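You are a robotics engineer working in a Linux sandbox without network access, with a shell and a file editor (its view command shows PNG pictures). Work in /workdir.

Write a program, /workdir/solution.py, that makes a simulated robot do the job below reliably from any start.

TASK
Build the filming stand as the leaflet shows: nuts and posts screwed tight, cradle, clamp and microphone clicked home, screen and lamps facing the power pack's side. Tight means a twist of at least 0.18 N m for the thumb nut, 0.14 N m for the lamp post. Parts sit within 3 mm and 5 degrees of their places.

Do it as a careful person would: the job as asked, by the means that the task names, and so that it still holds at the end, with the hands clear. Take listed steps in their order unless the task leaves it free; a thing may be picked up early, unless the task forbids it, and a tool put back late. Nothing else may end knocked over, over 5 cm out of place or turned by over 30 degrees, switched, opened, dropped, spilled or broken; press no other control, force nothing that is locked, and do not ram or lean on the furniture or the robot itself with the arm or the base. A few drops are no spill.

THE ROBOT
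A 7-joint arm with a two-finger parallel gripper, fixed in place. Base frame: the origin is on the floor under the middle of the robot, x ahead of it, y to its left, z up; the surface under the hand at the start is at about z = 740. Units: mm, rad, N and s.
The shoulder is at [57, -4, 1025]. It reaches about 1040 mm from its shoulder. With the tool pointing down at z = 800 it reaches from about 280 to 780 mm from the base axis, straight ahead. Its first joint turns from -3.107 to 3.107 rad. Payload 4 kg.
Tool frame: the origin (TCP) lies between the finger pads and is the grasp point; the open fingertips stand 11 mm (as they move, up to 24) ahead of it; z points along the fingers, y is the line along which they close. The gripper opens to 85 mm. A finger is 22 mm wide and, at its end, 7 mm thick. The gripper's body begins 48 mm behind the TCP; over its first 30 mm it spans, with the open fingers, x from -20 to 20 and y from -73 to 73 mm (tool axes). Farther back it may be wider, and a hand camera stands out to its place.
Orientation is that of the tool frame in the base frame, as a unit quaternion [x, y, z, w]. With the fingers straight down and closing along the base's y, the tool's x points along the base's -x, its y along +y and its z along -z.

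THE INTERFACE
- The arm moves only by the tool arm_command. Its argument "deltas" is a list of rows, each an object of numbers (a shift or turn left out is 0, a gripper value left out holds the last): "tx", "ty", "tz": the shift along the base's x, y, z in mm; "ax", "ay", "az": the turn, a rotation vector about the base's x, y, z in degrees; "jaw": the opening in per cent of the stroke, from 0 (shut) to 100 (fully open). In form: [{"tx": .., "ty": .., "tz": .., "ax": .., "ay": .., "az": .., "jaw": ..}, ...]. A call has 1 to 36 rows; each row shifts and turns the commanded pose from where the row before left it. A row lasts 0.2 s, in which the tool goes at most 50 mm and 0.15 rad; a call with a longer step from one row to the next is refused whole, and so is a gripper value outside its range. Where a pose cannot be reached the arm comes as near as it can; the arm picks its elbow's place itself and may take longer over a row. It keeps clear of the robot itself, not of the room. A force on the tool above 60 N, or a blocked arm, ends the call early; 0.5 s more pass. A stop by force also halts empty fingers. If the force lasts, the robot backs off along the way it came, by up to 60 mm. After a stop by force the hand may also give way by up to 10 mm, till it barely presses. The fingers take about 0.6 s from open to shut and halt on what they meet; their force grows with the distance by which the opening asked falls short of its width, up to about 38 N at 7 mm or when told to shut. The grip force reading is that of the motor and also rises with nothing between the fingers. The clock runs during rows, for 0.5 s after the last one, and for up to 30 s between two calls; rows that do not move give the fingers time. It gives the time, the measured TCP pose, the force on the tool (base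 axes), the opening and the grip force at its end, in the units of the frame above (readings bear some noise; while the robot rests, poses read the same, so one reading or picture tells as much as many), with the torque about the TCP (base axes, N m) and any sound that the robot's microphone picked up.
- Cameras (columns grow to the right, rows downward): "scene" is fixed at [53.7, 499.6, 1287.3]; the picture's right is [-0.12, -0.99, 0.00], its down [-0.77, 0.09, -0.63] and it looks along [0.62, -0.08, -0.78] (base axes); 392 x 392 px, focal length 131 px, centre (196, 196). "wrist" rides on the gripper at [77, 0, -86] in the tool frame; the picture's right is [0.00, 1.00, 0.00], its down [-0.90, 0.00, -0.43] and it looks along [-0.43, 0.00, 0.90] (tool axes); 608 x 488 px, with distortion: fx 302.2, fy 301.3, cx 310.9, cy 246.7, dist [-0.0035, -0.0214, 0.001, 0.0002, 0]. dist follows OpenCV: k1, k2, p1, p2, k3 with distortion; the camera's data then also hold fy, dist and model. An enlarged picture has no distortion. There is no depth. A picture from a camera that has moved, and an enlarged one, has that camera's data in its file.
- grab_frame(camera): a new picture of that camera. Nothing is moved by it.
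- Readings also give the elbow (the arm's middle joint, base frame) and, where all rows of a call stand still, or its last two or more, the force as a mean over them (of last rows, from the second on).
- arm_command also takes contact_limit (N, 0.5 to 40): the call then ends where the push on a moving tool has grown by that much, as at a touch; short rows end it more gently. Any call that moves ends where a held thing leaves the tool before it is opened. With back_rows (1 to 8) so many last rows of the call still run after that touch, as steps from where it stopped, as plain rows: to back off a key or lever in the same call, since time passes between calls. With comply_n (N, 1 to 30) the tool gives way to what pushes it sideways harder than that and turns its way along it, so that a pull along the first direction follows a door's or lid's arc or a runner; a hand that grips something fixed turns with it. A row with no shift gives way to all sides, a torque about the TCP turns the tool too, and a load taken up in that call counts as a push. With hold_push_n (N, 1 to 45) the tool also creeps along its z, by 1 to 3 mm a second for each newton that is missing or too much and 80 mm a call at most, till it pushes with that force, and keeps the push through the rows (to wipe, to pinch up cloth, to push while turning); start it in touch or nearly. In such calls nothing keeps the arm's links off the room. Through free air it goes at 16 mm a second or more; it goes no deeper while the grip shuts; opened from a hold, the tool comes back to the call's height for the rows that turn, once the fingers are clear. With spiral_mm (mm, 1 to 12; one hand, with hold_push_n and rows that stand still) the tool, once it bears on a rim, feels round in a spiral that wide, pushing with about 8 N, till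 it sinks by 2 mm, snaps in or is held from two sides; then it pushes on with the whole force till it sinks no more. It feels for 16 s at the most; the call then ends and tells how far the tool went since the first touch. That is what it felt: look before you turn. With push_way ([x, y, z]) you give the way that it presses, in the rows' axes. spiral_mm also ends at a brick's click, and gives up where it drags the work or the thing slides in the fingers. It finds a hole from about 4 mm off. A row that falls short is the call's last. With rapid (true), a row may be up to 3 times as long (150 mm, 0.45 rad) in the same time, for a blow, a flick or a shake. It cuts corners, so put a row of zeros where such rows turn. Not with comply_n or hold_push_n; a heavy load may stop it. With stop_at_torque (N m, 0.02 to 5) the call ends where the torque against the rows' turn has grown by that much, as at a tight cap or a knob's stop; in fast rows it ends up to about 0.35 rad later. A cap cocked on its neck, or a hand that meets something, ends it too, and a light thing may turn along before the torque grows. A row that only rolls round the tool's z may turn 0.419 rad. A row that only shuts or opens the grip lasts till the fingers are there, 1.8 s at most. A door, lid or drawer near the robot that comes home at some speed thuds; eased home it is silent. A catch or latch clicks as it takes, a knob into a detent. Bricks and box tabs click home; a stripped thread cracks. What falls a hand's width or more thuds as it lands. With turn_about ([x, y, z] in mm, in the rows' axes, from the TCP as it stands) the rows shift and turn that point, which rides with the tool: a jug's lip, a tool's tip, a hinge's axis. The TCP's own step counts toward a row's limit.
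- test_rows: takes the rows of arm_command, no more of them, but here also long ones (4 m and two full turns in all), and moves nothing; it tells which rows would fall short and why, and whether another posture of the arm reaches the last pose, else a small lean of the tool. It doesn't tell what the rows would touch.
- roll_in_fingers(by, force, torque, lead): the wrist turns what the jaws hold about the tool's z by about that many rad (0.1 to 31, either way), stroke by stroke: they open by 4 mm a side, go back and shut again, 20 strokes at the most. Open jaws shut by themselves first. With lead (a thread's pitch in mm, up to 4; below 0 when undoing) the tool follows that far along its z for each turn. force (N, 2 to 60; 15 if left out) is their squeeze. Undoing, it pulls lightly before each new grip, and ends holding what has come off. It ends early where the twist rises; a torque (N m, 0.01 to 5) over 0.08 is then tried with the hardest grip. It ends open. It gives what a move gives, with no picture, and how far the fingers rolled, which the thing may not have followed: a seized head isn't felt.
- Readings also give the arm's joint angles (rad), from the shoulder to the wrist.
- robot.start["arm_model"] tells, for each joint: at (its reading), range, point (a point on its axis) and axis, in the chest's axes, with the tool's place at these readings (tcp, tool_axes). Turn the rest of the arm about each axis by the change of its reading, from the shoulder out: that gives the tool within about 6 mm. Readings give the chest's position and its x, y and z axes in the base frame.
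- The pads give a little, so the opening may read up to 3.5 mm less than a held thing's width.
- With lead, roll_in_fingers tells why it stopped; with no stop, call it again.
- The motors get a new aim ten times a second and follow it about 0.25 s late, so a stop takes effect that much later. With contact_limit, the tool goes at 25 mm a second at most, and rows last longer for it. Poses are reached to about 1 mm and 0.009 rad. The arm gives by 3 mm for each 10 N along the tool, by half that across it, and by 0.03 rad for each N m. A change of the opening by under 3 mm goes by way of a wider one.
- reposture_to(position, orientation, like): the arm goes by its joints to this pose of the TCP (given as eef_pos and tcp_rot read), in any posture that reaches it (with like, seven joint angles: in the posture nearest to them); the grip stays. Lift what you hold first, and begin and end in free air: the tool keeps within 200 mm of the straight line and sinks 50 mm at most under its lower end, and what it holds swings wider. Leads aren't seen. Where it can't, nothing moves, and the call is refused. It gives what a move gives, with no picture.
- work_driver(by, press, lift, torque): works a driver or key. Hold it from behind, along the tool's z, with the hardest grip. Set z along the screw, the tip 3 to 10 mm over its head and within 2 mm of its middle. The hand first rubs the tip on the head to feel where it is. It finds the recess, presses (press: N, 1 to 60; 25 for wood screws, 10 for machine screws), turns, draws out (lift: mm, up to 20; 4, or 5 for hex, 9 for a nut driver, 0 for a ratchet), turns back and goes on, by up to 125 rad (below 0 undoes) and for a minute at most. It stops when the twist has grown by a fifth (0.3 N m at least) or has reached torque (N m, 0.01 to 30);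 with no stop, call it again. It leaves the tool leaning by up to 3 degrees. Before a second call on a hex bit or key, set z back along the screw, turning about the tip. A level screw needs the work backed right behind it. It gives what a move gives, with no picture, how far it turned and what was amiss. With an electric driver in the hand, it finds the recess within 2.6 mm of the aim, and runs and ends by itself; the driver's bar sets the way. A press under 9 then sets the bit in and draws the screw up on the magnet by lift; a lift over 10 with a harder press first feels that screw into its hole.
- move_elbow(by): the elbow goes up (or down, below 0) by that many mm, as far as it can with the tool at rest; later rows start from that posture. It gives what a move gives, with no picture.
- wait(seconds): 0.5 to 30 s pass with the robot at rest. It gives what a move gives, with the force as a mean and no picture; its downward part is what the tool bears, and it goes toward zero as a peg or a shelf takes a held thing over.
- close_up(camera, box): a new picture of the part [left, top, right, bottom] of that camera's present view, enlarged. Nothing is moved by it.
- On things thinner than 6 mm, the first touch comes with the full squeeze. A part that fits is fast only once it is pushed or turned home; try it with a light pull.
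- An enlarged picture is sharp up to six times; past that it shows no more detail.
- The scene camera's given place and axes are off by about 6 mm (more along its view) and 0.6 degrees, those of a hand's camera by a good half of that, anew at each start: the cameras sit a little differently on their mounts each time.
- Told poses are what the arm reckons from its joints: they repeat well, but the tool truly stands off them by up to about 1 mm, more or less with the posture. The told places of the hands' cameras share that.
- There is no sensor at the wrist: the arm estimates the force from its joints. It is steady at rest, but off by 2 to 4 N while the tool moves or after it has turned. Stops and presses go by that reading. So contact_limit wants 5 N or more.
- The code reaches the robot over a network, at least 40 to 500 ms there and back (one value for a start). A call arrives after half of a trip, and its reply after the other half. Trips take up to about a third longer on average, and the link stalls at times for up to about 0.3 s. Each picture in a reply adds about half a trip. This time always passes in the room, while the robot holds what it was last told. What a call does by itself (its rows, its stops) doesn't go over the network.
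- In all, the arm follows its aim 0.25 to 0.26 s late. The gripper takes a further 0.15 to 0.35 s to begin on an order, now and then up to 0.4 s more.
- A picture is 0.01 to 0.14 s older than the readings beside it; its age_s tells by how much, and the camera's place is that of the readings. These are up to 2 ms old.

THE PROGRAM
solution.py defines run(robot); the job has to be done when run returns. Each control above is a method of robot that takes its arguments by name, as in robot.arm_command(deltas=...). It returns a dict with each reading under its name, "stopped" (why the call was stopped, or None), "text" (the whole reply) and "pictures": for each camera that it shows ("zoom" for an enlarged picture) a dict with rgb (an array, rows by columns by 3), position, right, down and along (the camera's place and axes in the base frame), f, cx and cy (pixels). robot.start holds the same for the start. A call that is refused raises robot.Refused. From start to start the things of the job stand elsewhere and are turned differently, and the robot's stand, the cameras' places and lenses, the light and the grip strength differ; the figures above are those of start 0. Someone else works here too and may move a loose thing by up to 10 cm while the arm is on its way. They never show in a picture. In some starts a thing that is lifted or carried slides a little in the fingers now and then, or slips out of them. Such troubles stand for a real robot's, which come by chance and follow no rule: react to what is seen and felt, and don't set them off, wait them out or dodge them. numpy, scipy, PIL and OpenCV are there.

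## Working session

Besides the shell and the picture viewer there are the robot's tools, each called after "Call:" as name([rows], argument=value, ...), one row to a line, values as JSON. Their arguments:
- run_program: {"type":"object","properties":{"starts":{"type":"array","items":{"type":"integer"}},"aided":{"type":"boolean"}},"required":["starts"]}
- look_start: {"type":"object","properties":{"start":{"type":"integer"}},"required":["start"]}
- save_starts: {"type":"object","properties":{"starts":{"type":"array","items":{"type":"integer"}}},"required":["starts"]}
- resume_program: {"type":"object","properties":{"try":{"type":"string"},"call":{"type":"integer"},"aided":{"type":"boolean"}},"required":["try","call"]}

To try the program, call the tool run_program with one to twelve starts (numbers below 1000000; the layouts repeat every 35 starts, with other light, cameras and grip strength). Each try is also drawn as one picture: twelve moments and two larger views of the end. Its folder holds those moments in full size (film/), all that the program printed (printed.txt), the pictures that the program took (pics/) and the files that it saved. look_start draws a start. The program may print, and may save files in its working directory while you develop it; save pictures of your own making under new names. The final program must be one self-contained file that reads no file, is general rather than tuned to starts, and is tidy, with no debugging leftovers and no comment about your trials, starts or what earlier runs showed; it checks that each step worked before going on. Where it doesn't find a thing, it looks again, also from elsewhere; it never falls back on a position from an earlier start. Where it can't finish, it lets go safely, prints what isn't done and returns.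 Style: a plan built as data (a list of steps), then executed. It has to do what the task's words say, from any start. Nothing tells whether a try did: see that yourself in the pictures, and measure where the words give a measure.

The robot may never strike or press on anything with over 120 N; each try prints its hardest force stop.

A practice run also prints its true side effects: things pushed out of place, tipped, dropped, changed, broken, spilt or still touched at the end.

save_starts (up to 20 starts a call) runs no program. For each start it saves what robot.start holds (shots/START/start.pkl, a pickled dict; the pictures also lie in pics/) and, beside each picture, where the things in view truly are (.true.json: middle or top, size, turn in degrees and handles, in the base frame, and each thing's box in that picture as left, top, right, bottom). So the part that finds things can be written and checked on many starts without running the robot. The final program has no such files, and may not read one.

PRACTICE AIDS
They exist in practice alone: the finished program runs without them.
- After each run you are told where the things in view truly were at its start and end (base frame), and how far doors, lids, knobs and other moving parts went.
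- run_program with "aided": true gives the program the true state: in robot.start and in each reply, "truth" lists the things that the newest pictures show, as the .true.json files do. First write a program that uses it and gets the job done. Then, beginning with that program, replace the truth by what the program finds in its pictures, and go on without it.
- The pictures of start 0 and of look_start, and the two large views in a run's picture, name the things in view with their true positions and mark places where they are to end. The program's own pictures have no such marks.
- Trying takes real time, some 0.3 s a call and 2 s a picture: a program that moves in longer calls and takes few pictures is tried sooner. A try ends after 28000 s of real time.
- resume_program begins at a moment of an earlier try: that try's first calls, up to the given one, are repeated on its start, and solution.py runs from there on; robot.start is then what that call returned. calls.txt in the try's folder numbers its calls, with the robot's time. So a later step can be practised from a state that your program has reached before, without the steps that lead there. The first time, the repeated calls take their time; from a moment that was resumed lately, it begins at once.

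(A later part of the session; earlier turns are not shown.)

View /workdir/pics/m.png

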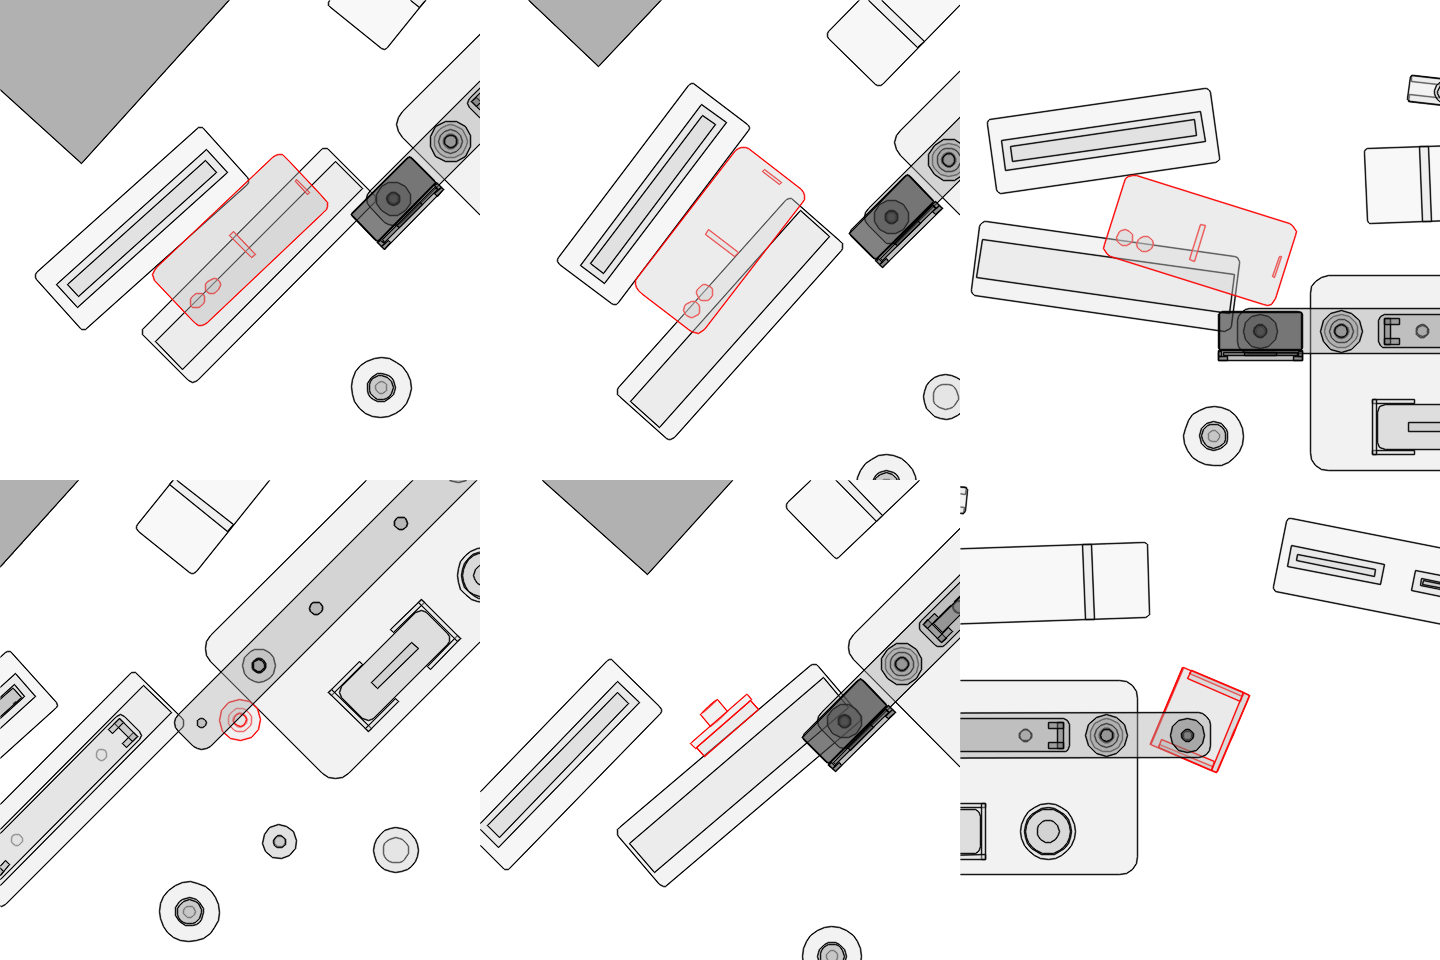

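```bash
cd /workdir && wc -l src/*.py dev/*.py | tail -80 && cat src/a_geometry.py src/b_models.py
```

```text
   209 src/a_geometry.py
   194 src/b_models.py
   458 src/c_vision.py
   190 src/d_arm.py
   269 src/e_scene.py
   754 src/f_builder.py
    37 src/g_plan.py
    34 dev/base.py
    52 dev/base2.py
    18 dev/build.py
    12 dev/drops.py
    10 dev/dv.py
    13 dev/dv2.py
     7 dev/ed.py
    54 dev/hooks.py
    78 dev/lib.py
    15 dev/mont.py
    50 dev/par.py
     8 dev/pp.py
    15 dev/sn.py
    16 dev/spread.py
    15 dev/st.py
    16 dev/st2.py
    14 dev/st3.py
     9 dev/t1.py
    22 dev/t10.py
     7 dev/t11.py
    22 dev/t12.py
    18 dev/t13.py
    21 dev/t14.py
     9 dev/t15.py
    22 dev/t16.py
    11 dev/t17.py
     6 dev/t18.py
    46 dev/t19.py
    23 dev/t2.py
    18 dev/t20.py
    25 dev/t21.py
    10 dev/t22.py
    18 dev/t23.py
     7 dev/t24.py
    33 dev/t25.py
    30 dev/t26.py
    15 dev/t3.py
    22 dev/t4.py
    13 dev/t5.py
    14 dev/t6.py
     7 dev/t7.py
    25 dev/t8.py
    23 dev/t9.py
    37 dev/x_drop.py
    41 dev/x_screw.py
    23 dev/x_screw2.py
  3115 total
"""Builds the filming stand of the leaflet with a one-armed robot and its wrist camera.

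Every thing is known as a small solid model. Its pose is found by laying the model's
outline on the edges in the pictures. PLAN lists the leaflet's steps; run() works it off.
Lengths are in mm and angles in degrees; a pose is a 4 x 4 matrix.
"""
from collections import Counter
from contextlib import suppress
from dataclasses import dataclass, field
from functools import cached_property

import cv2
import numpy as np
from numpy.lib.stride_tricks import sliding_window_view
from scipy import sparse
from scipy.spatial import ConvexHull
from scipy.spatial.distance import cdist
from scipy.spatial.transform import Rotation


# ---------------------------------------------------------------- poses

UP = np.array([0.0, 0.0, 1.0])


def shift(x=0.0, y=0.0, z=0.0):
    pose = np.eye(4)
    pose[:3, 3] = x, y, z
    return pose


def turn(x=0.0, y=0.0, z=0.0):
    """The pose that turns by this rotation vector."""
    pose = np.eye(4)
    pose[:3, :3] = cv2.Rodrigues(np.radians([x, y, z]).astype(float))[0]
    return pose


def inverse(pose):
    back = np.eye(4)
    back[:3, :3] = pose[:3, :3].T
    back[:3, 3] = -pose[:3, 3] @ pose[:3, :3]
    return back


def carry(pose, points):
    """Points given in the pose's own frame, in the outer frame."""
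    return np.asarray(points, float) @ pose[:3, :3].T + pose[:3, 3]


def rotation_vector(pose):
    return Rotation.from_matrix(pose[:3, :3]).as_rotvec(degrees=True)


def difference(pose, origin):
    """Shift and rotation vector, in the outer axes, that lead from origin to pose."""
    return np.r_[pose[:3, 3] - origin[:3, 3], rotation_vector(pose @ inverse(origin))]


def heading(vector):
    return float(np.degrees(np.arctan2(vector[1], vector[0])))


def wrapped(angle, period=360.0):
    return (angle + period / 2) % period - period / 2


def angle_between(a, b):
    return float(np.degrees(np.arctan2(np.linalg.norm(np.cross(a, b)), np.dot(a, b))))


def turn_onto(a, b):
    """The least turn that brings the direction a onto b."""
    axis = np.cross(a, b)
    return turn(*(axis / length(axis) if length(axis) > 1e-9 else np.array([1.0, 0, 0])) * angle_between(a, b))


def length(vector):
    return float(np.linalg.norm(vector))


def thinned(rows, count):
    """At most count of the rows, evenly spread."""
    return rows if len(rows) <= count else rows[((np.arange(count) + 0.5) * len(rows) / count).astype(int)]


# ---------------------------------------------------------------- solid models

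class Solid:
    """A convex piece of a thing. A mark (a hole or a print) is a flat piece on a surface."""

    def __init__(self, corners, colour=None, mark=False, drawn=True):
        self.corners = np.asarray(corners, float)
        self.colour, self.mark, self.drawn = colour, mark, drawn
        hull = ConvexHull(self.corners)
        self.planes = hull.equations[np.unique(hull.equations.round(4), axis=0, return_index=True)[1]]
        self.triangles = self.corners[hull.simplices]
        self.normals = hull.equations[:, :3]
        self.edges = [(*self.corners[np.delete(hull.simplices[i], k)], self.normals[i], self.normals[j])
                      for i, neighbours in enumerate(hull.neighbors) for k, j in enumerate(neighbours)
                      if drawn and j > i and self.normals[i] @ self.normals[j] < 0.9999]

    def moved(self, pose):
        return Solid(carry(pose, self.corners), self.colour, self.mark, self.drawn)

    def hides(self, points, eye):
        """Which of the points lie behind or within this piece, seen from the eye."""
        height = points @ self.planes[:, :3].T + self.planes[:, 3] + 0.03
        rise = (eye - points) @ self.planes[:, :3].T
        crossing = -height / np.where(np.abs(rise) < 1e-9, 1e-9, rise)
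        enters = np.where(rise <= -1e-9, crossing, 0).max(axis=1)
        leaves = np.where(rise > -1e-9, crossing, 1).min(axis=1)
        return np.maximum(enters, 0) < leaves


class Shape:
    """A thing's pieces, with sample points on their edges and on their faces."""

    def __init__(self, solids, spacing):
        self.solids = solids
        corners = np.vstack([s.corners for s in solids])
        self.corners = corners[ConvexHull(corners).vertices]
        self.low, self.high = corners.min(axis=0), corners.max(axis=0)
        self.middle = (self.low + self.high) / 2
        self.radius = np.linalg.norm(corners - self.middle, axis=1).max()
        self._sample_edges(spacing)
        self._sample_faces()
        self.skin = np.vstack([corners, self.points, self.spots, *[s.corners.mean(axis=0) for s in solids]])

    def _sample_edges(self, spacing):
        rows = []
        for solid in self.solids:
            for a, b, one, other in solid.edges:
                span = length(b - a)
                if span < 0.3:
                    continue
                count = max(1, round(span / spacing))
                rows += [np.r_[a + (b - a) * (i + 0.5) / count, (b - a) / count, one, other] for i in range(count)]
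        self.points, self.strokes, self.one_side, self.other_side = np.split(np.array(rows), 4, axis=1)
        self.sharp = (self.one_side * self.other_side).sum(axis=1) < 0.8

    def _sample_faces(self, count=500):
        solids = [s for s in self.solids if s.colour] or self.solids
        triangles = np.vstack([s.triangles for s in solids])
        areas = np.linalg.norm(np.cross(triangles[:, 1] - triangles[:, 0], triangles[:, 2] - triangles[:, 0]), axis=1)
        chosen = np.searchsorted(np.cumsum(areas) / areas.sum(), (np.arange(count) + 0.5) / count)
        shares = np.random.default_rng(0).dirichlet([1, 1, 1], count)
        self.spots = (triangles[chosen] * shares[:, :, None]).sum(axis=1)
        self.spot_normals = np.vstack([s.normals for s in solids])[chosen]
        self.spot_colours = np.array([s.colour for s in solids for _ in s.normals])[chosen]

    def hides(self, points, eye):
        hidden = np.zeros(len(points), bool)
        for solid in self.solids:
            hidden[~hidden] = solid.hides(points[~hidden], eye)
        return hidden

    def outline(self, eye):
        """Points and strokes of the edges that are seen from the eye."""
        sight = eye - self.points
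        one = (sight * self.one_side).sum(axis=1) > 0
        other = (sight * self.other_side).sum(axis=1) > 0
        drawn = np.flatnonzero((one != other) | (one & self.sharp))
        drawn = drawn[~self.hides(self.points[drawn], eye)]
        return self.points[drawn], self.strokes[drawn]

    def surface(self, eye):
        """Points and colours of the faces that are seen from the eye."""
        facing = np.flatnonzero(((eye - self.spots) * self.spot_normals).sum(axis=1) > 0)
        facing = facing[~self.hides(self.spots[facing], eye)]
        return self.spots[facing], self.spot_colours[facing]

    def distance(self, points):
        """About how far the points are from the thing; never more than they truly are."""
        return np.min([(points @ s.planes[:, :3].T + s.planes[:, 3]).max(axis=1)
                       for s in self.solids if not s.mark], axis=0)


def box(xs, ys, zs, colour=None):
    return Solid([(x, y, z) for x in xs for y in ys for z in zs], colour)


def slab(long, wide, corner, zs, colour=None):
    """A box about the z axis with rounded upright edges."""
    arc = np.radians(np.linspace(0, 90, 5))
    return Solid([(sx * (long / 2 - corner * (1 - np.cos(a))), sy * (wide / 2 - corner * (1 - np.sin(a))), z)
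                  for sx in (-1, 1) for sy in (-1, 1) for a in arc for z in zs], colour)


def lathe(profile, colour=None, at=(0.0, 0.0), sides=24, mark=False):
    """An upright round piece with this list of (radius, height)."""
    angles = np.arange(sides) * 2 * np.pi / sides
    return Solid([(at[0] + r * np.cos(a), at[1] + r * np.sin(a), z) for r, z in profile for a in angles], colour, mark)


def disc(radius, z, colour=None, at=(0.0, 0.0), sides=24):
    return lathe([(radius, z - 0.1), (radius, z + 0.1)], colour, at, sides, mark=True)


def lid(long, wide, z, colour):
    return Solid(box((-long / 2, long / 2), (-wide / 2, wide / 2), (z - 0.1, z + 0.1)).corners, colour, drawn=False)


def mirrored(solids, axis=0):
    """The pieces together with their mirror images."""
    flip = np.eye(4)
    flip[axis, axis] = -1
    return list(solids) + [s.moved(flip) for s in solids]



# ---------------------------------------------------------------- the things
# A thing's origin lies in the middle of the face that it finally rests on; its front is at -y.

FOOT = Shape([slab(229.8, 129.8, 12, (0, 14), "plain"),
              *mirrored([lathe([(3.8, 14), (3.8, 70.7), (2.8, 71.7)], at=(94, 28))]),
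              *[s.moved(shift(-30, -36)) for s in mirrored([*mirrored([box((15, 43.5), (15.7, 18.5), (14, 19.6))], 1),
                                                           box((40.7, 43.5), (-18.5, 18.5), (14, 19.6))])],
              lathe([(18.4, 14), (18.4, 18.8)], at=(55, -36)), disc(15.7, 18.8, at=(55, -36))], 3.0)
REMOTE = Shape([lathe([(14.9, 0), (14.9, 14.8)], "yellow"), disc(7.3, 14.8, "grey")], 1.5)
PACK = Shape([slab(79.8, 29.8, 5, (0, 23.9), "teal"), box((-19, 19), (-3, 3), (23.8, 24))], 2.0)
SPACER = Shape([lathe([(10.95, 0), (10.95, 34.8)], "grey"), disc(4.6, 34.8, "dark"), disc(4.6, 0, "dark")], 1.5)
BAR = Shape([slab(326, 30, 8, (0, 7.8), "red"),
             *mirrored([lathe([(2.9, 8), (2.9, 16), (2.0, 17)], at=(148, 0)),
                        *[disc(radius, z, at=(x, 0)) for radius, x in ((4.5, 94), (4.15, 40)) for z in (0, 7.8)]])], 3.0)
NUT = Shape([lathe([(13.9, 5), (13.9, 14.9)], "yellow", sides=12), lathe([(7.8, 0), (7.8, 5)]),
             disc(4.25, 14.9, "dark", sides=12), disc(4.7, 0)], 1.5)
POST = Shape([lathe([(11.45, 0), (11.45, 44.6)], "dark", sides=12), lathe([(4, 44.6), (4, 53), (2.45, 55.5)]),
              disc(3.6, 0)], 1.5)
CRADLE = Shape([slab(138, 22, 4, (0, 5), "dark"),
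                *mirrored([box((61, 65.3), (-8.6, 8.6), (5, 45), "dark"),
                           *mirrored([box((55, 65.3), (4.6, 8.6), (5, 45), "dark")], 1),
                           lathe([(2.7, -7), (3.7, -5.5), (3.7, 0)], at=(40, 0), sides=12)])], 2.0)
LAMP = Shape([slab(56, 26, 3, (0, 47.8), "grey"), lid(55, 25, 47.8, "white"), box((-28, 28), (-19.6, -13), (0, 4)),
              *mirrored([box((25.6, 28), (-17, -13.4), (4, 42.3)), box((22, 28), (-19.6, -17), (4, 42.3))]),
              disc(4.3, 0)], 1.5)
PHONE = Shape([piece.moved(shift(z=28.4) @ turn(x=90)) for piece in (
    slab(119.8, 56.8, 6.5, (-4, 4), "any"), box((-2.8, 0.8), (-12, 14), (4, 4.1)), box((53.5, 55.1), (-7, 8), (4, 4.1)),
    *[lathe([(5.4, -4.5), (5.4, -4.4)], at=(x, 15.4)) for x in (-34.2, -48.2)])], 2.0)
FILTER = Shape([box((-24.8, 24.8), (-1.15, 1.15), (0, 43), "wood"),
                box((-10.8, 10.8), (-1.15, 1.15), (42, 58.2), "wood")], 1.5)
CLAMP = Shape([slab(49.8, 17.4, 2, (0, 4.5), "dark"), *mirrored([box((-24, 24), (4.4, 8.7), (-8, 0), "dark")], 1),
               lathe([(7.7, 4.5), (7.7, 15)], "yellow"), disc(5.5, 15, "dark")], 1.5)
MICROPHONE = Shape([lathe([(9.4, 0), (9.4, 22)], "any"), lathe([(8, 22), (8, 36), (5.55, 40)], "grey"),
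                    lathe([(2.7, -9), (3.8, -7.5), (3.8, 0)])], 1.5)
WINDSCREEN = Shape([lathe([(14.9, 0), (14.9, 23.8), (7.7, 31.2)], "blue"), disc(8.4, 0)], 1.5)

BAR_REST = Shape([slab(200, 50, 3, (0, 3), "dark"), *mirrored([box((57, 63), (-25, 25), (3, 11), "dark")])], 3.0)
CRADLE_BLOCK = Shape([slab(175, 50, 4, (0, 12), "wood"), lid(170, 26, 12, "any")], 2.5)
PHONE_BLOCK = Shape([slab(150, 50, 3, (0, 6), "wood"), box((-67.2, 67.2), (-10.2, 10.2), (6, 20), "wood"),
                     box((-62, 62), (-5.3, 5.3), (19.9, 20.1))], 2.5)
FILTER_BLOCK = Shape([slab(160, 50, 3, (0, 6), "wood"),
                      *mirrored([box((10.6, 73.4), (-7, 7), (6, 20), "wood"), box((15.6, 68.4), (-2.1, 2.1), (19.9, 20.1))])], 2.5)
PUCK = Shape([lathe([(19.95, 0), (19.95, 13.9)], "wood")], 1.5)
BAR_ROOM = Shape([box((-185, 185), (0, 52), (0, 150))], 20.0)
LEAFLET = Shape([box((-210, 210), (0, 297), (0, 1), "printed").moved(shift(z=4) @ turn(x=60.5))], 8.0)

# A finger, from the middle of its pad's tip, and the rest of the hand, in the tool's frame.
PAD = Shape([box((-11, 11), (0, 1.45), (-36.8, 0)), box((-11, 11), (1.45, 6.5), (-36.8, 0))], 1.5)
LINKS = Shape([box((-7.5, 7.5), (6.6, 13), (-42, -6)), box((-19.5, 19.5), (1.6, 14), (-62, -38)),
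               Solid([(x, y, z) for x in (-14, 14) for y, z in ((12, -40), (32, -43), (34, -60), (12, -60))])], 4.0)
FINGER = Shape(PAD.solids + LINKS.solids, 4.0)
PALM = Shape([box((-20, 20), (-72, 72), (-100, -50)), lathe([(38, -100), (46, -140), (46, -330)], sides=12),
              box((62, 98), (-14, 14), (-120, -80)), box((-56, -30), (-17, 17), (-122, -76)),
              box((30, 82), (-46, 46), (-170, -135))], 8.0)


def fingertip(opening):
    """How far the fingertips stand ahead of the TCP; they swing on an arc."""
    return np.sqrt(57.15 ** 2 - (opening / 2 - 5.5) ** 2) - 32.4


def finger_poses(opening):
    return [turn(z=side) @ shift(0, opening / 2, fingertip(opening)) for side in (0, 180)]


@dataclass(eq=False)
class Grip:
    """The fingers close on this point of a part, along one of these ways, their tips depth beyond it.

    A grip that costs MAKESHIFT is good for moving the part, but not for fitting it.
    """
    point: tuple
    depth: float
    width: float
    ways: list
    cost: float = 0.0


@dataclass(eq=False)
class Kind:
    """A sort of thing. After a turn by period about its z it is the same again (0: it is round)."""
    name: str
    shape: Shape
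    period: float
    grips: tuple = ()
    count: int = 1
    two_faced: bool = False

    @property
    def twins(self):
        return [turn(z=angle) for angle in range(0, 360, self.period or 15)]

    def alike(self, poses, pose, angle):
        """Whether it is turned the same in the poses as in that one, within the angle."""
        along_x, _, along_z = np.moveaxis((poses[..., :3, :3] * pose[:3, :3]).sum(axis=-2), -1, 0)
        along_x = {360: along_x, 180: np.abs(along_x)}.get(self.period, 1)
        return np.minimum(along_x, along_z) > np.cos(np.radians(angle))

    def is_near(self, pose, other, distance):
        return length(carry(pose, self.shape.middle) - carry(other, self.shape.middle)) < distance

    @cached_property
    def stances(self):
        """The poses in which it can rest on the level z = 0."""
        corners, centre = self.shape.corners, self.shape.spots.mean(axis=0)
        planes = ConvexHull(corners).equations
        depths = -(planes[:, :3] @ centre + planes[:, 3])
        sides = [turn(z=90 + angle)[:3, 0] for angle in range(0, max(self.period, 1), 90)]
        found = []
        for way in (-UP, *sides, UP):
            face = np.argmax(planes[:, :3] @ way / depths)
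            pose = shift(z=-planes[face, 3]) @ turn_onto(planes[face, :3], -UP)
            placed = carry(pose, corners)
            if min(cv2.minAreaRect(placed[placed[:, 2] < 0.3, :2].astype(np.float32))[1]) > 0.12 * depths[face]:
                found.append(pose)
        return found


ALL_ROUND, ON_FLATS, LENGTHWISE, CROSSWISE = ([turn(z=angle)[:3, 0] for angle in range(first, 360, step)]
                                              for first, step in ((0, 15), (15, 30), (0, 180), (90, 180)))
ENDWISE = [UP, -UP]
MAKESHIFT = 40


def makeshift(depth, width, ways, *points):
    return [Grip(point, depth, width, ways, MAKESHIFT) for point in points]


KINDS = {kind.name: kind for kind in [
    Kind("foot", FOOT, 360),
    Kind("leaflet", LEAFLET, 360),
    Kind("bar rest", BAR_REST, 180),
    Kind("cradle block", CRADLE_BLOCK, 180),
    Kind("phone block", PHONE_BLOCK, 180),
    Kind("filter block", FILTER_BLOCK, 180),
    Kind("microphone block", PUCK, 0),
    Kind("remote", REMOTE, 0, (Grip((0, 0, 11), 3.5, 30, ALL_ROUND), *makeshift(7, 14.8, ENDWISE, (0, 0, 7.4)))),
    Kind("power pack", PACK, 180, (Grip((0, 0, 17), 8, 30, CROSSWISE), *makeshift(6, 79.8, LENGTHWISE, (0, 0, 12)),
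                                   *makeshift(6, 30, CROSSWISE, (-25, 0, 12), (25, 0, 12)),
                                   *makeshift(6, 24, ENDWISE, (0, 0, 12)))),
    Kind("spacer", SPACER, 0, (Grip((0, 0, 25), 10, 22, ALL_ROUND), *makeshift(6, 22, ALL_ROUND, (0, 0, 8)),
                               *makeshift(6, 34.8, ENDWISE, (0, 0, 17.4)))),
    Kind("cross bar", BAR, 180, (Grip((0, 0, 4), 7, 30, CROSSWISE), *makeshift(7, 30, CROSSWISE, (-28, 0, 4), (28, 0, 4)))),
    Kind("thumb nut", NUT, 30, (Grip((0, 0, 10), 6, 27, ON_FLATS), *makeshift(6, 14.9, ENDWISE, (0, 0, 7.45))), 2),
    Kind("lamp post", POST, 30, (Grip((0, 0, 33), 11, 22.2, ON_FLATS), *makeshift(6, 22.2, ON_FLATS, (0, 0, 10))), 2),
    Kind("cradle", CRADLE, 180, (Grip((0, 0, 2.5), 1.7, 22, CROSSWISE),
                                 *makeshift(8, 10.3, LENGTHWISE, (-60.15, 0, 28), (60.15, 0, 28)),
                                 *makeshift(4, 22, CROSSWISE, (-28, 0, 2.5), (28, 0, 2.5)),
                                 *makeshift(6, 5, ENDWISE, (0, 0, 2.5)))),
    Kind("lamp", LAMP, 360, (Grip((0, 0, 36), 10, 56, LENGTHWISE), Grip((0, 0, 36), 10, 26.4, CROSSWISE, 12),
                             *makeshift(6, 56, LENGTHWISE, (0, 0, 14)), *makeshift(6, 47.8, ENDWISE, (0, 0, 23.9))), 2, True),
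    Kind("phone", PHONE, 360, (*[Grip((x, 0, 44), 11, 8, CROSSWISE, abs(x) / 2) for x in (0, -24, 24, -36, 36)],
                               *makeshift(8, 8, CROSSWISE, (-44, 0, 42), (44, 0, 42), (-44, 0, 14), (44, 0, 14)),
                               *makeshift(6, 56.8, ENDWISE, (0, 0, 28.4), (-38, 0, 28.4), (38, 0, 28.4))), 1, True),
    Kind("filter", FILTER, 180, (Grip((0, 0, 52), 5.5, 2.3, CROSSWISE), Grip((0, 0, 51), 5.5, 21.6, LENGTHWISE, 30),
                                 *makeshift(5, 49.6, LENGTHWISE, (0, 0, 10), (0, 0, 32)),
                                 *makeshift(5, 58.2, ENDWISE, (0, 0, 29.1))), 2, True),
    Kind("clamp", CLAMP, 180, (Grip((0, 0, 0), 5, 17.4, CROSSWISE), Grip((0, 0, 2), 5, 49.8, LENGTHWISE, 20),
                               *makeshift(6, 23, ENDWISE, (0, 0, 3.5)))),
    Kind("microphone", MICROPHONE, 0, (Grip((0, 0, 14), 8, 18.8, ALL_ROUND), *makeshift(6, 49, ENDWISE, (0, 0, 15.5)))),
    Kind("windscreen", WINDSCREEN, 0, (Grip((0, 0, 15), 8, 30, ALL_ROUND), *makeshift(8, 31.2, ENDWISE, (0, 0, 15.6)))),
]}


@dataclass(eq=False)
class Group:
    """What is looked for as one: things at their poses above a point of the table, turned within a fan of headings."""
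    members: tuple
    fan: float
    unseen: tuple = ()

    @property
    def lowest(self):
        return (self.unseen + self.members)[0][0]

    @cached_property
    def shape(self):
        spacing = max(1.5, max(KINDS[name].shape.radius for name, _ in self.members) / 35)
        return Shape([s.moved(pose) for name, pose in self.members for s in KINDS[name].shape.solids], spacing)


def alone(name):
    return Group(((name, shift(z=-KINDS[name].shape.low[2])),), KINDS[name].period)


FIXTURES = [Group((("leaflet", shift()),), 50),
            Group((("cross bar", shift(z=11)),), 180, (("bar rest", shift()),)),
            Group((("phone block", shift()), ("phone", shift(z=6))), 360),
            Group((("filter block", shift()), ("filter", shift(-42, 0, 6)), ("filter", shift(42, 0, 6))), 180),
            Group((("microphone block", shift()), ("microphone", shift(z=14))), 0),
            alone("cradle block")]
SINGLES = [alone(name) for name in ("remote", "power pack", "spacer", "thumb nut", "lamp post", "lamp", "clamp", "windscreen")]
```

```bash
cd /workdir && cat src/c_vision.py
```

```text
# ---------------------------------------------------------------- pictures

CAMERA_IN_TOOL = shift(76.8, 0, -86.7) @ turn(y=-25.5) @ turn(z=90)


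class Mount:
    """How the wrist camera truly sits, against its told pose."""

    def __init__(self):
        self.pose = np.eye(4)


def camera_pose(picture):
    pose = shift(*picture["position"])
    pose[:3, :3] = Rotation.from_matrix(np.c_[picture["right"], picture["down"], picture["along"]]).as_matrix()
    return pose


def table_colour(rgb):
    """The colour of the picture's light, greyish ground."""
    pixels = rgb[::4, ::4].reshape(-1, 3) + 1
    richness = np.ptp(pixels, axis=1) / pixels.max(axis=1)
    pixels = pixels[richness <= max(0.3, np.percentile(richness, 20))]
    value = pixels.mean(axis=1)
    return np.median(pixels[value > 0.6 * np.percentile(value, 90)], axis=0)


class View:
    """An enlarged (hence undistorted) picture of the wrist camera."""

    def __init__(self, picture, mount, opening):
        self.rgb = picture["rgb"]
        self.size = np.array(self.rgb.shape[1::-1])
        self.focal = picture["f"]
        self.centre = np.array([picture["cx"], picture["cy"]]) - 0.5
        self.told = camera_pose(picture)
        self.tool = self.told @ inverse(CAMERA_IN_TOOL)
        self.mount = mount
        self.fingers = [(FINGER, self.tool @ pose) for pose in finger_poses(opening)]
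        self.tone = np.log(cv2.GaussianBlur(self.rgb.astype(np.float32), (0, 0), 0.8) + 20)
        self.grain = float(np.median(np.abs(self.tone[:, 2:] - self.tone[:, :-2]))) / 2

    @property
    def pose(self):
        return self.told @ self.mount.pose

    @cached_property
    def colours(self):
        """For each colour's name, where the picture shows it."""
        plain = cv2.GaussianBlur(self.rgb.astype(np.float32), (0, 0), 1.2)
        hue, richness, value = cv2.split(cv2.cvtColor(plain / table_colour(plain), cv2.COLOR_RGB2HSV))

        def tint(low, high, least):
            return ((hue - low) % 360 < high - low) & (richness > least) & (value > 0.2)

        masks = {"red": tint(-20, 18, 0.3), "wood": tint(16, 40, 0.17), "yellow": tint(36, 66, 0.15) | (value > 1.5),
                 "teal": tint(160, 200, 0.12), "blue": tint(205, 245, 0.2), "white": (richness < 0.13) & (value > 1.15),
                 "grey": (richness < 0.3) & (value > 0.28), "dark": value < 0.72, "plain": richness < 0.3,
                 "printed": cv2.blur(np.max(self.ridges, axis=0), (41, 41)) > 90, "any": value >= 0}
        return {name: mask.astype(np.uint8) for name, mask in masks.items()}

    @cached_property
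    def ridges(self):
        """How clear an edge there is at each pixel (0 to 255), for each of eight directions."""
        dx, dy = (cv2.Sobel(self.tone, cv2.CV_32F, *order) / 8 for order in ((1, 0), (0, 1)))
        lean = [cv2.GaussianBlur(part.mean(axis=2), (0, 0), 1.0) for part in (dy * dy - dx * dx, -2 * dx * dy)]
        power, direction = np.hypot(*lean), np.degrees(np.arctan2(lean[1], lean[0])) / 2
        clear = 255 * power / (power + (0.012 + 1.5 * self.grain) ** 2)
        return [(clear * (np.abs(wrapped(direction - 22.5 * i, 180)) < 20)).astype(np.uint8) for i in range(8)]

    def eye(self, frame):
        return carry(inverse(frame), self.pose[:3, 3])

    def project(self, points):
        """Pixels and depths of points in the base frame."""
        local = carry(inverse(self.pose), points)
        depth = np.maximum(local[..., 2], 1.0)
        return local[..., :2] / depth[..., None] * self.focal + self.centre, depth

    def project_strokes(self, pose, points, strokes):
        """The strokes of an outline in pixels, as complex numbers."""
        return (self.project(carry(pose, points + strokes))[0] - self.project(carry(pose, points))[0]) @ [1, 1j]

    def ground(self, pixels, z):
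        """Where the rays through these pixels meet the level z."""
        pose = self.pose
        rays = np.c_[(pixels - self.centre) / self.focal, np.ones(len(pixels))] @ pose[:3, :3].T
        return pose[:3, 3] + rays * ((z - pose[2, 3]) / np.minimum(rays[:, 2:], -1e-3))

    def shows(self, points, screens=()):
        """Which points are in the picture and not behind one of the screens, (shape, pose) each."""
        pixels, _ = self.project(points)
        seen = ((pixels > 2) & (pixels < self.size - 3)).all(axis=-1)
        for shape, pose in screens:
            seen[seen] = ~shape.hides(carry(inverse(pose), points[seen]), self.eye(pose))
        return seen

    def sample(self, image, pixels):
        flat = pixels.reshape(len(pixels), -1, 2).astype(np.float32)
        found = cv2.remap(image, flat, None, cv2.INTER_LINEAR, borderMode=cv2.BORDER_REPLICATE)
        return found.reshape(pixels.shape[:-1] + image.shape[2:])


class Trace:
    """A model's outline in one view, with the picture's edges within reach (mm) across it."""

    def __init__(self, view, shape, pose, reach, screens=()):
        points, strokes = shape.outline(view.eye(pose))
        points, strokes = carry(pose, points), strokes @ pose[:3, :3].T
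        seen = view.shows(points, screens)
        self.share = seen.mean() if len(seen) else 0.0
        self.points = points[seen]
        if not seen.any():
            return
        self.pixels, depth = view.project(self.points)
        along = view.project(self.points + strokes[seen])[0] - self.pixels
        self.weights = np.linalg.norm(along, axis=1) + 1e-6
        along /= self.weights[:, None]
        across = along[:, ::-1] * [-1, 1]
        self.scale = view.focal / np.median(depth)
        self.lengths = self.weights / self.scale
        self.weights /= self.weights.mean()
        slant = -((self.pixels - view.centre) * across).sum(axis=1) / view.focal
        self.slopes = np.c_[across, slant] @ view.pose[:3, :3].T * (view.focal / depth)[:, None]
        self._find_edges(view, along, across, int(reach * self.scale) + 4)

    def _find_edges(self, view, along, across, span):
        steps = np.arange(-span - 2.0, span + 3)
        grid = (self.pixels[:, None, None] + across[:, None, None] * steps[None, :, None, None]
                + along[:, None, None] * np.array([-2.0, 0, 2])[None, None, :, None])
        tone = view.sample(view.tone, grid)
        profile = tone.mean(axis=2)
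        slope = np.sqrt((((profile[:, 2:] - profile[:, :-2]) / 2) ** 2).mean(axis=2))
        skew = np.sqrt((((tone[:, 2:-2, 2] - tone[:, 2:-2, 0]) / 4) ** 2).mean(axis=2))
        before, here, after = slope[:, :-2], slope[:, 1:-1], slope[:, 2:]
        peak = (here > before) & (here >= after)
        self.offsets = steps[2:-2] + peak * (after - before) / np.maximum(4 * here - 2 * before - 2 * after, 1e-9)
        clear = np.maximum(here - 1.2 * skew - 1.2 * view.grain, 0) ** 2
        self.strengths = peak * clear / (clear + (0.008 + view.grain) ** 2)
        self.contrasts = np.minimum(here / 0.1, 1) ** 0.5

    def pull(self, moved, blur):
        """For each point, how far (pixels) the edges near it are, and how much that counts."""
        misses = self.offsets - moved[:, None]
        near = self.strengths * self.contrasts * np.exp(-0.5 * (misses / blur) ** 2)
        total = near.sum(axis=1) + 1e-9
        return (near * misses).sum(axis=1) / total, self.weights * total / (total + 0.25)

    def hits(self):
        """For each point, how well an edge lies on it, from 0 to 1."""
        slack = 0.7 + 0.35 * self.scale
        return (self.strengths * np.exp(-0.5 * (self.offsets / slack) ** 2)).max(axis=1)


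def leverage(trace, frame):
    """How far the outline moves across itself (pixels) for shifts and turns in the frame's axes."""
    slopes = trace.slopes @ frame[:3, :3]
    return np.c_[slopes, np.radians(np.cross(carry(inverse(frame), trace.points), slopes))]


def nudge(change):
    return shift(*change[:3]) @ turn(*change[3:])


def solve(terms, spread, strayed, blur):
    """The change that lays the traces on their edges; terms are (trace, leverage) each.

    spread tells how uncertain each unknown was, strayed how far it has been changed so far.
    """
    stiffness = 1 / np.maximum(spread, 1e-4) ** 2
    change = np.zeros(len(spread))
    for _ in range(4):
        matrix, vector = np.diag(stiffness), -stiffness * (strayed + change)
        for trace, lever in terms:
            width = max(blur * trace.scale, 0.8)
            misses, weights = trace.pull(lever @ change, width)
            weighted = lever.T * weights / (width ** 2 * max(3.0, len(weights) / 60))
            matrix += weighted @ lever
            vector += weighted @ misses
        change += np.linalg.solve(matrix, vector)
    return change


def blurs(reach):
    """Ever narrower widths (mm) in which an edge draws the outline."""
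    return [b for b in (5.0, 3.2, 2.0, 1.3, 0.8, 0.5) if b <= reach * 0.7] + [0.35, 0.3]


def fit(shape, pose, views, spread, reach=3.0, screens=(), frame=None):
    """Refines a pose. spread: how far it may be off, as shifts and turns in the frame's axes."""
    frame = pose if frame is None else frame
    within = inverse(frame) @ pose
    strayed = np.zeros(6)
    for blur in blurs(reach):
        traces = [Trace(v, shape, frame @ within, 3 * blur, [*v.fingers, *screens]) for v in views]
        change = solve([(t, leverage(t, frame)) for t in traces if t.share], np.array(spread, float), strayed, blur)
        strayed += change
        frame = frame @ nudge(change)
    return frame @ within


def edge_match(shape, pose, view, screens=()):
    """The share of the outline that lies on edges, and the share of it that is in view."""
    trace = Trace(view, shape, pose, 0.8, [*view.fingers, *screens])
    return (float(np.average(trace.hits(), weights=trace.weights)) if trace.share else 0.0), trace.share


def colour_match(shape, pose, view, screens=()):
    """The share of the shape's faces that has the right colour in the view."""
    spots, colours = shape.surface(view.eye(pose))
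    seen = view.shows(carry(pose, spots), [*view.fingers, *screens])
    columns, rows = view.project(carry(pose, spots[seen]))[0].round().astype(int).T
    names, counts = np.unique(colours[seen], return_counts=True)
    agreed = [view.colours[name][rows, columns][colours[seen] == name].mean() for name in names]
    return float(np.average(agreed, weights=np.sqrt(counts))) if agreed else 0.0


def likeness(shape, pose, views, screens=()):
    """How well the views show the shape in this pose, from 0 to 1, by its edges and its colours."""
    scores, weights = [0.0], [0.03]
    for view in views:
        edges, share = edge_match(shape, pose, view, screens)
        scores.append(edges * colour_match(shape, pose, view, screens))
        weights.append(share ** 2)
    return float(np.average(scores, weights=weights))


def direction_of(strokes):
    """Which of a view's eight directions the projected strokes have."""
    return np.round(np.angle(strokes) * 8 / np.pi).astype(int) % 8


def search_step(shape):
    return float(np.clip(shape.radius / 14, 3, 10))


def candidates(shape, stance, period, view, middle, radius, count):
    """Rough poses, within radius of middle, in which the view may show the shape.

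    stance gives its tilt and height; after a turn by period about the vertical it looks the same.
    """
    step = search_step(shape)
    ticks = np.arange(-radius, radius + step, step)
    places = np.stack(np.meshgrid(ticks, ticks, [0.0]), axis=-1).reshape(-1, 3)
    places = places[np.linalg.norm(places, axis=1) < radius + step] + [middle[0], middle[1], 0]
    places = places[view.shows(places + stance[:3, 3])]
    if not len(places):
        return []
    size = int(0.5 * step * view.focal / np.median(view.project(places + stance[:3, 3])[1])) * 2 + 1
    brush = cv2.getStructuringElement(cv2.MORPH_ELLIPSE, (size, size))
    ridges = np.array([cv2.blur(cv2.dilate(ridge, brush), (size, size)) for ridge in view.ridges])
    colours = {name: cv2.dilate(view.colours[name], brush) for name in set(shape.spot_colours)}

    def look_up(image, points, unseen, *layers):
        pixels = view.project(points)[0].round().astype(int)
        kept = np.clip(pixels, 0, view.size - 1)
        return np.where((kept == pixels).all(axis=-1), image[(*layers, kept[..., 1], kept[..., 0])], unseen)

    found = []
    for yaw in np.linspace(0, period, int(np.radians(period) * shape.radius / (1.6 * step)) + 1, endpoint=False):
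        pose = turn(z=yaw) @ stance
        spots, names = shape.surface(carry(inverse(pose), [0, 0, 5000]))
        left, agreed = places, np.ones(len(places))
        for name in sorted(set(names), key=lambda n: colours[n].mean()):
            some = carry(pose, thinned(spots[names == name], 14))
            hopeful = look_up(colours[name], left[:, None] + thinned(some, 3), 0.7).mean(axis=1) > 0.4
            left, agreed = left[hopeful], agreed[hopeful]
            agreed = agreed * look_up(colours[name], left[:, None] + some, 0.7).mean(axis=1)
            left, agreed = left[agreed > 0.6], agreed[agreed > 0.6]
        tiles = (left[:, :2] // (25 * step)) @ [1000, 1]
        for tile in np.unique(tiles):
            here = left[tiles == tile]
            typical = shift(*here.mean(axis=0)) @ pose
            points, strokes = (thinned(a, 70) for a in shape.outline(view.eye(typical)))
            along = view.project_strokes(typical, points, strokes)
            edges = look_up(ridges, here[:, None] + carry(pose, points), 70, direction_of(along))
            scores = np.average(edges, axis=1, weights=np.abs(along)) * agreed[tiles == tile]
            found.append((scores.max(), shift(*here[scores.argmax()]) @ pose))
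    best = []
    for _, pose in sorted(found, key=lambda item: -item[0])[:60]:
        if all(length(pose[:3, 3] - other[:3, 3]) > 4 * step or length(difference(pose, other)[3:]) > 40 for other in best):
            best.append(pose)
    return best[:count]


def settle(shape, pose, views, reach, screens=(), slide=None, rise=0.0, tilt=0.0, spin=None):
    """Refines the pose of a thing that may be off by about reach; it rises and tilts only as far as is told."""
    slide = reach if slide is None else slide
    spin = np.degrees(reach / shape.radius) if spin is None else spin
    return fit(shape, pose, views, (slide, slide, rise, tilt, tilt, spin), reach, screens, shift(*pose[:3, 3]))


class Sieve:
    """A part's looks from all sides, as masks on a coarse grid: it finds the part at any slant."""
    TILE = 14

    def __init__(self, kind, views, middle, known):
        self.kind, self.shape, self.views = kind, kind.shape, views
        self.step = float(np.clip(self.shape.radius / 12, 1.7, max(4, self.shape.radius / 20)))
        self.half = int(1.2 * self.shape.radius / self.step) + 1
        self.names = np.unique(self.shape.spot_colours)
        self.fresh = {view: unexplained(view, known) for view in views}
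        self.layers = {view: self._layers(view, middle) for view in views}
        self._make_masks(max(np.mean([length(view.pose[:3, 3] - middle) for view in views]), 2 * self.shape.radius))

    def _layers(self, view, middle):
        """Widened pictures of the fresh edges in each direction, and of the part's colours."""
        size = int(0.7 * self.step * view.focal / length(view.pose[:3, 3] - middle)) * 2 + 1
        brush = cv2.getStructuringElement(cv2.MORPH_ELLIPSE, (size, size))
        edges = np.array([cv2.blur(cv2.dilate(ridge * self.fresh[view], brush), (size, size)) for ridge in view.ridges]) / 255
        return np.array([*(edges - 0.5 * np.roll(edges, 4, axis=0) - 0.2),
                         *[cv2.dilate(view.colours[name], brush) for name in self.names]], np.float32)

    def _make_masks(self, distance):
        shape, size = self.shape, 2 * self.half + 1
        spins = np.linspace(0, 2 * np.pi, 3 * self.half, endpoint=False)[:, None]
        self.slants, edges, colours = [], [], []

        def flat(points):
            x, y, z = carry(facing, points).T
            return (x + 1j * y) * distance / (distance + z) / self.step

        def masks(points, layers, weights):
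            cells = (points * np.exp(1j * spins)).round() + self.half * (1 + 1j)
            weights, rows, columns = np.broadcast_arrays(weights, np.arange(len(spins))[:, None],
                                                         ((layers * size + cells.imag) * size + cells.real).astype(int))
            return sparse.csr_matrix((weights.ravel(), (rows.ravel(), columns.ravel())),
                                     (len(spins), (8 + len(self.names)) * size ** 2), np.float32)

        for side in sides_of(self.kind.period):
            facing, eye = turn_onto(side, -UP) @ shift(*-shape.middle), shape.middle + distance * side
            points, strokes = shape.outline(eye)
            along = flat(points + strokes) - flat(points)
            some = thinned(along, 70)
            edges.append(masks(flat(thinned(points, 70)), direction_of(some * np.exp(1j * spins)),
                               np.abs(some) / np.abs(some).sum() * np.sqrt(np.abs(along).sum())))
            spots, names = (thinned(rows, 20) for rows in shape.surface(eye))
            colours.append(masks(flat(spots), 8 + np.searchsorted(self.names, names), 1 / max(len(spots), 1)))
            self.slants += [turn(z=spin) @ facing for spin in np.degrees(spins[:, 0])]
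        self.edges, self.colours, self.slants = sparse.vstack(edges), sparse.vstack(colours), np.array(self.slants)

    def glimpses(self, view, middle, radius):
        """Scores and rough poses, of unsure distance, in which this view may show the part."""
        ticks = np.arange(-radius, radius + 1, self.TILE * self.step)
        cells = (np.arange(2 * self.half + self.TILE) - self.half - (self.TILE - 1) / 2) * self.step
        grid = np.stack(np.meshgrid(cells, cells, [0.0]), axis=-1)[:, :, 0]
        found = []
        for aside in np.stack(np.meshgrid(ticks - ticks.mean(), ticks - ticks.mean(), [0.0]), axis=-1).reshape(-1, 3):
            pose, place = view.pose, middle + aside
            frame = shift(*place) @ turn_onto(pose[:3, 2], place - pose[:3, 3]) @ shift(*-pose[:3, 3]) @ pose
            inside = view.shows(carry(frame, grid))
            if length(aside) > radius + self.TILE * self.step / 2 or not inside[self.half:-self.half, self.half:-self.half].any():
                continue
            pixels = view.project(carry(frame, grid))[0]
            patch = np.array([view.sample(layer, pixels) * inside for layer in self.layers[view]])
            if (patch[:8].max(axis=0) > 0.2).sum() < 3 * self.half or patch[8:].max() < 1:
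                continue
            windows = sliding_window_view(patch, (self.TILE, self.TILE), axis=(1, 2)).reshape(-1, self.TILE ** 2)
            scores = (self.edges @ windows) * (self.colours @ windows)
            best = scores.max(axis=1)
            for _ in range(8):
                i = best.argmax()
                row, column = divmod(scores[i].argmax(), self.TILE)
                found.append((best[i], frame @ shift(*grid[self.half + row, self.half + column]) @ self.slants[i]))
                best[self.kind.alike(self.slants, self.slants[i], 28)] = -np.inf
        return sorted(found, key=lambda item: -item[0])[:100]

    def ranged(self, score, pose, view, level):
        """The pose shifted along this view's line of sight to where the other views show the part best, with a score."""
        shape, sight = self.shape, view.pose[:3, 3] - carry(pose, self.shape.middle)
        shares = np.arange(-0.11, 0.11, min(self.step, 4) / length(sight))
        moves = np.outer(shares, sight)
        sunk = level - 5 - carry(pose, shape.corners)[:, 2].min() - moves[:, 2]
        scores = score / 10 - np.abs(shares) / 3 - np.maximum(sunk, 0) / 10

        def look_up(layers, points):
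            points = carry(pose, points) + moves[:, None]
            columns, rows = np.clip(other.project(points)[0].round().astype(int), 0, other.size - 1).transpose(2, 0, 1)
            return self.layers[other][layers, rows, columns] * other.shows(points)

        for other in self.views:
            if other is not view:
                (points, strokes), (spots, names) = shape.outline(other.eye(pose)), shape.surface(other.eye(pose))
                along = other.project_strokes(pose, points, strokes)
                edges = np.average(look_up(direction_of(along), points), axis=1, weights=np.abs(along))
                scores += edges * look_up(8 + np.searchsorted(self.names, names), spots).sum(axis=1) / max(len(spots), 1)
        return scores.max(), shift(*moves[scores.argmax()]) @ pose

    def evidence(self, pose, screens):
        """How much fresh edge the part in this pose accounts for, where its colours agree."""
        total = 0.0
        for view in self.views:
            trace = Trace(view, self.shape, pose, 0.8, [*view.fingers, *screens])
            if trace.share:
                hits = trace.hits() * view.sample(self.fresh[view], trace.pixels)
                crowding = np.exp(-0.5 * (cdist(trace.pixels, trace.pixels) / trace.scale) ** 2) @ trace.lengths / 2.5
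                total += (hits / np.maximum(crowding, 1) - 0.2) @ trace.lengths * colour_match(self.shape, pose, view, screens)
        return total / len(self.views) / (2 * np.pi * self.shape.radius)


def sides_of(period, spacing=15):
    """Directions, evenly spread, from which a thing with this period looks different."""
    return [(turn(z=around) @ turn(y=down))[:3, 2] for down in np.arange(spacing / 2, 180, spacing)
            for around in np.linspace(0, period, max(1, int(period * np.sin(np.radians(down)) / spacing)), endpoint=False)]


def unexplained(view, bodies):
    """For each pixel, how far an edge there is news, given that the view shows these bodies."""
    fresh = np.ones(view.rgb.shape[:2], np.float32)
    for shape, pose in bodies:
        points, strokes = shape.outline(view.eye(pose))
        seen = view.shows(carry(pose, points))
        ends, depths = view.project(carry(pose, points[seen, None] + strokes[seen, None] * [[-0.5], [0.5]]))
        if seen.any():
            cv2.polylines(fresh, ends.round().astype(np.int32), False, 0.3, int(2 + 1.5 * view.focal / depths.mean()))
        if shape is LEAFLET:
            pixels, depths = view.project(carry(pose, shape.skin))
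            if (depths > 60).sum() > 2:
                cv2.fillConvexPoly(fresh, cv2.convexHull(pixels[depths > 60].astype(np.int32)), 0.3)
    return fresh


def red_strips(view, level):
    """Middles of the red patches that, at this level, have about the cross bar's size; the likeliest first."""
    red, green, blue = cv2.split(view.rgb.astype(np.float32) + 4)
    found = []
    for ratio in (1.5, 2.0, 2.6):
        mask = (red > ratio * np.maximum(green, blue)) & (green - blue < 0.22 * (red - blue))
        _, labels, sizes, _ = cv2.connectedComponentsWithStats(mask.astype(np.uint8))
        for label in np.flatnonzero(sizes[1:, cv2.CC_STAT_AREA] >= 20) + 1:
            points = view.ground(np.argwhere(labels == label)[:, ::-1], level)
            middle, sides, _ = cv2.minAreaRect(points[:, :2].astype(np.float32))
            miss = np.abs(np.sort(sides)[::-1] - (BAR.high - BAR.low)[:2]) @ [1 / 60, 1 / 15]
            found.append((miss, np.array([*middle, level])))
    return [middle for miss, middle in sorted(found, key=lambda item: item[0]) if miss < 3]


def calibrate(mount, sightings, reach):
    """Refines the mount and the poses together; sightings are (shape, pose, views, spread, screens) each."""
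    poses = [pose for _, pose, *_ in sightings]
    spread = np.r_[np.hstack([s[3] for s in sightings]), 4, 4, 4, 0.5, 0.5, 0.5]
    strayed = np.zeros(len(spread))
    for blur in blurs(reach) + [0.2]:
        terms = []
        for i, (shape, _, views, _, screens) in enumerate(sightings):
            for view in views:
                trace = Trace(view, shape, poses[i], 3 * blur, screens or view.fingers)
                if trace.share:
                    lever = np.zeros((len(trace.points), len(spread)))
                    lever[:, 6 * i:6 * i + 6] = leverage(trace, poses[i])
                    lever[:, -6:] = -leverage(trace, view.pose)
                    terms.append((trace, lever))
        change = solve(terms, spread, strayed, blur)
        strayed += change
        poses = [pose @ nudge(change[6 * i:6 * i + 6]) for i, pose in enumerate(poses)]
        mount.pose = mount.pose @ nudge(change[-6:])
    return poses
```

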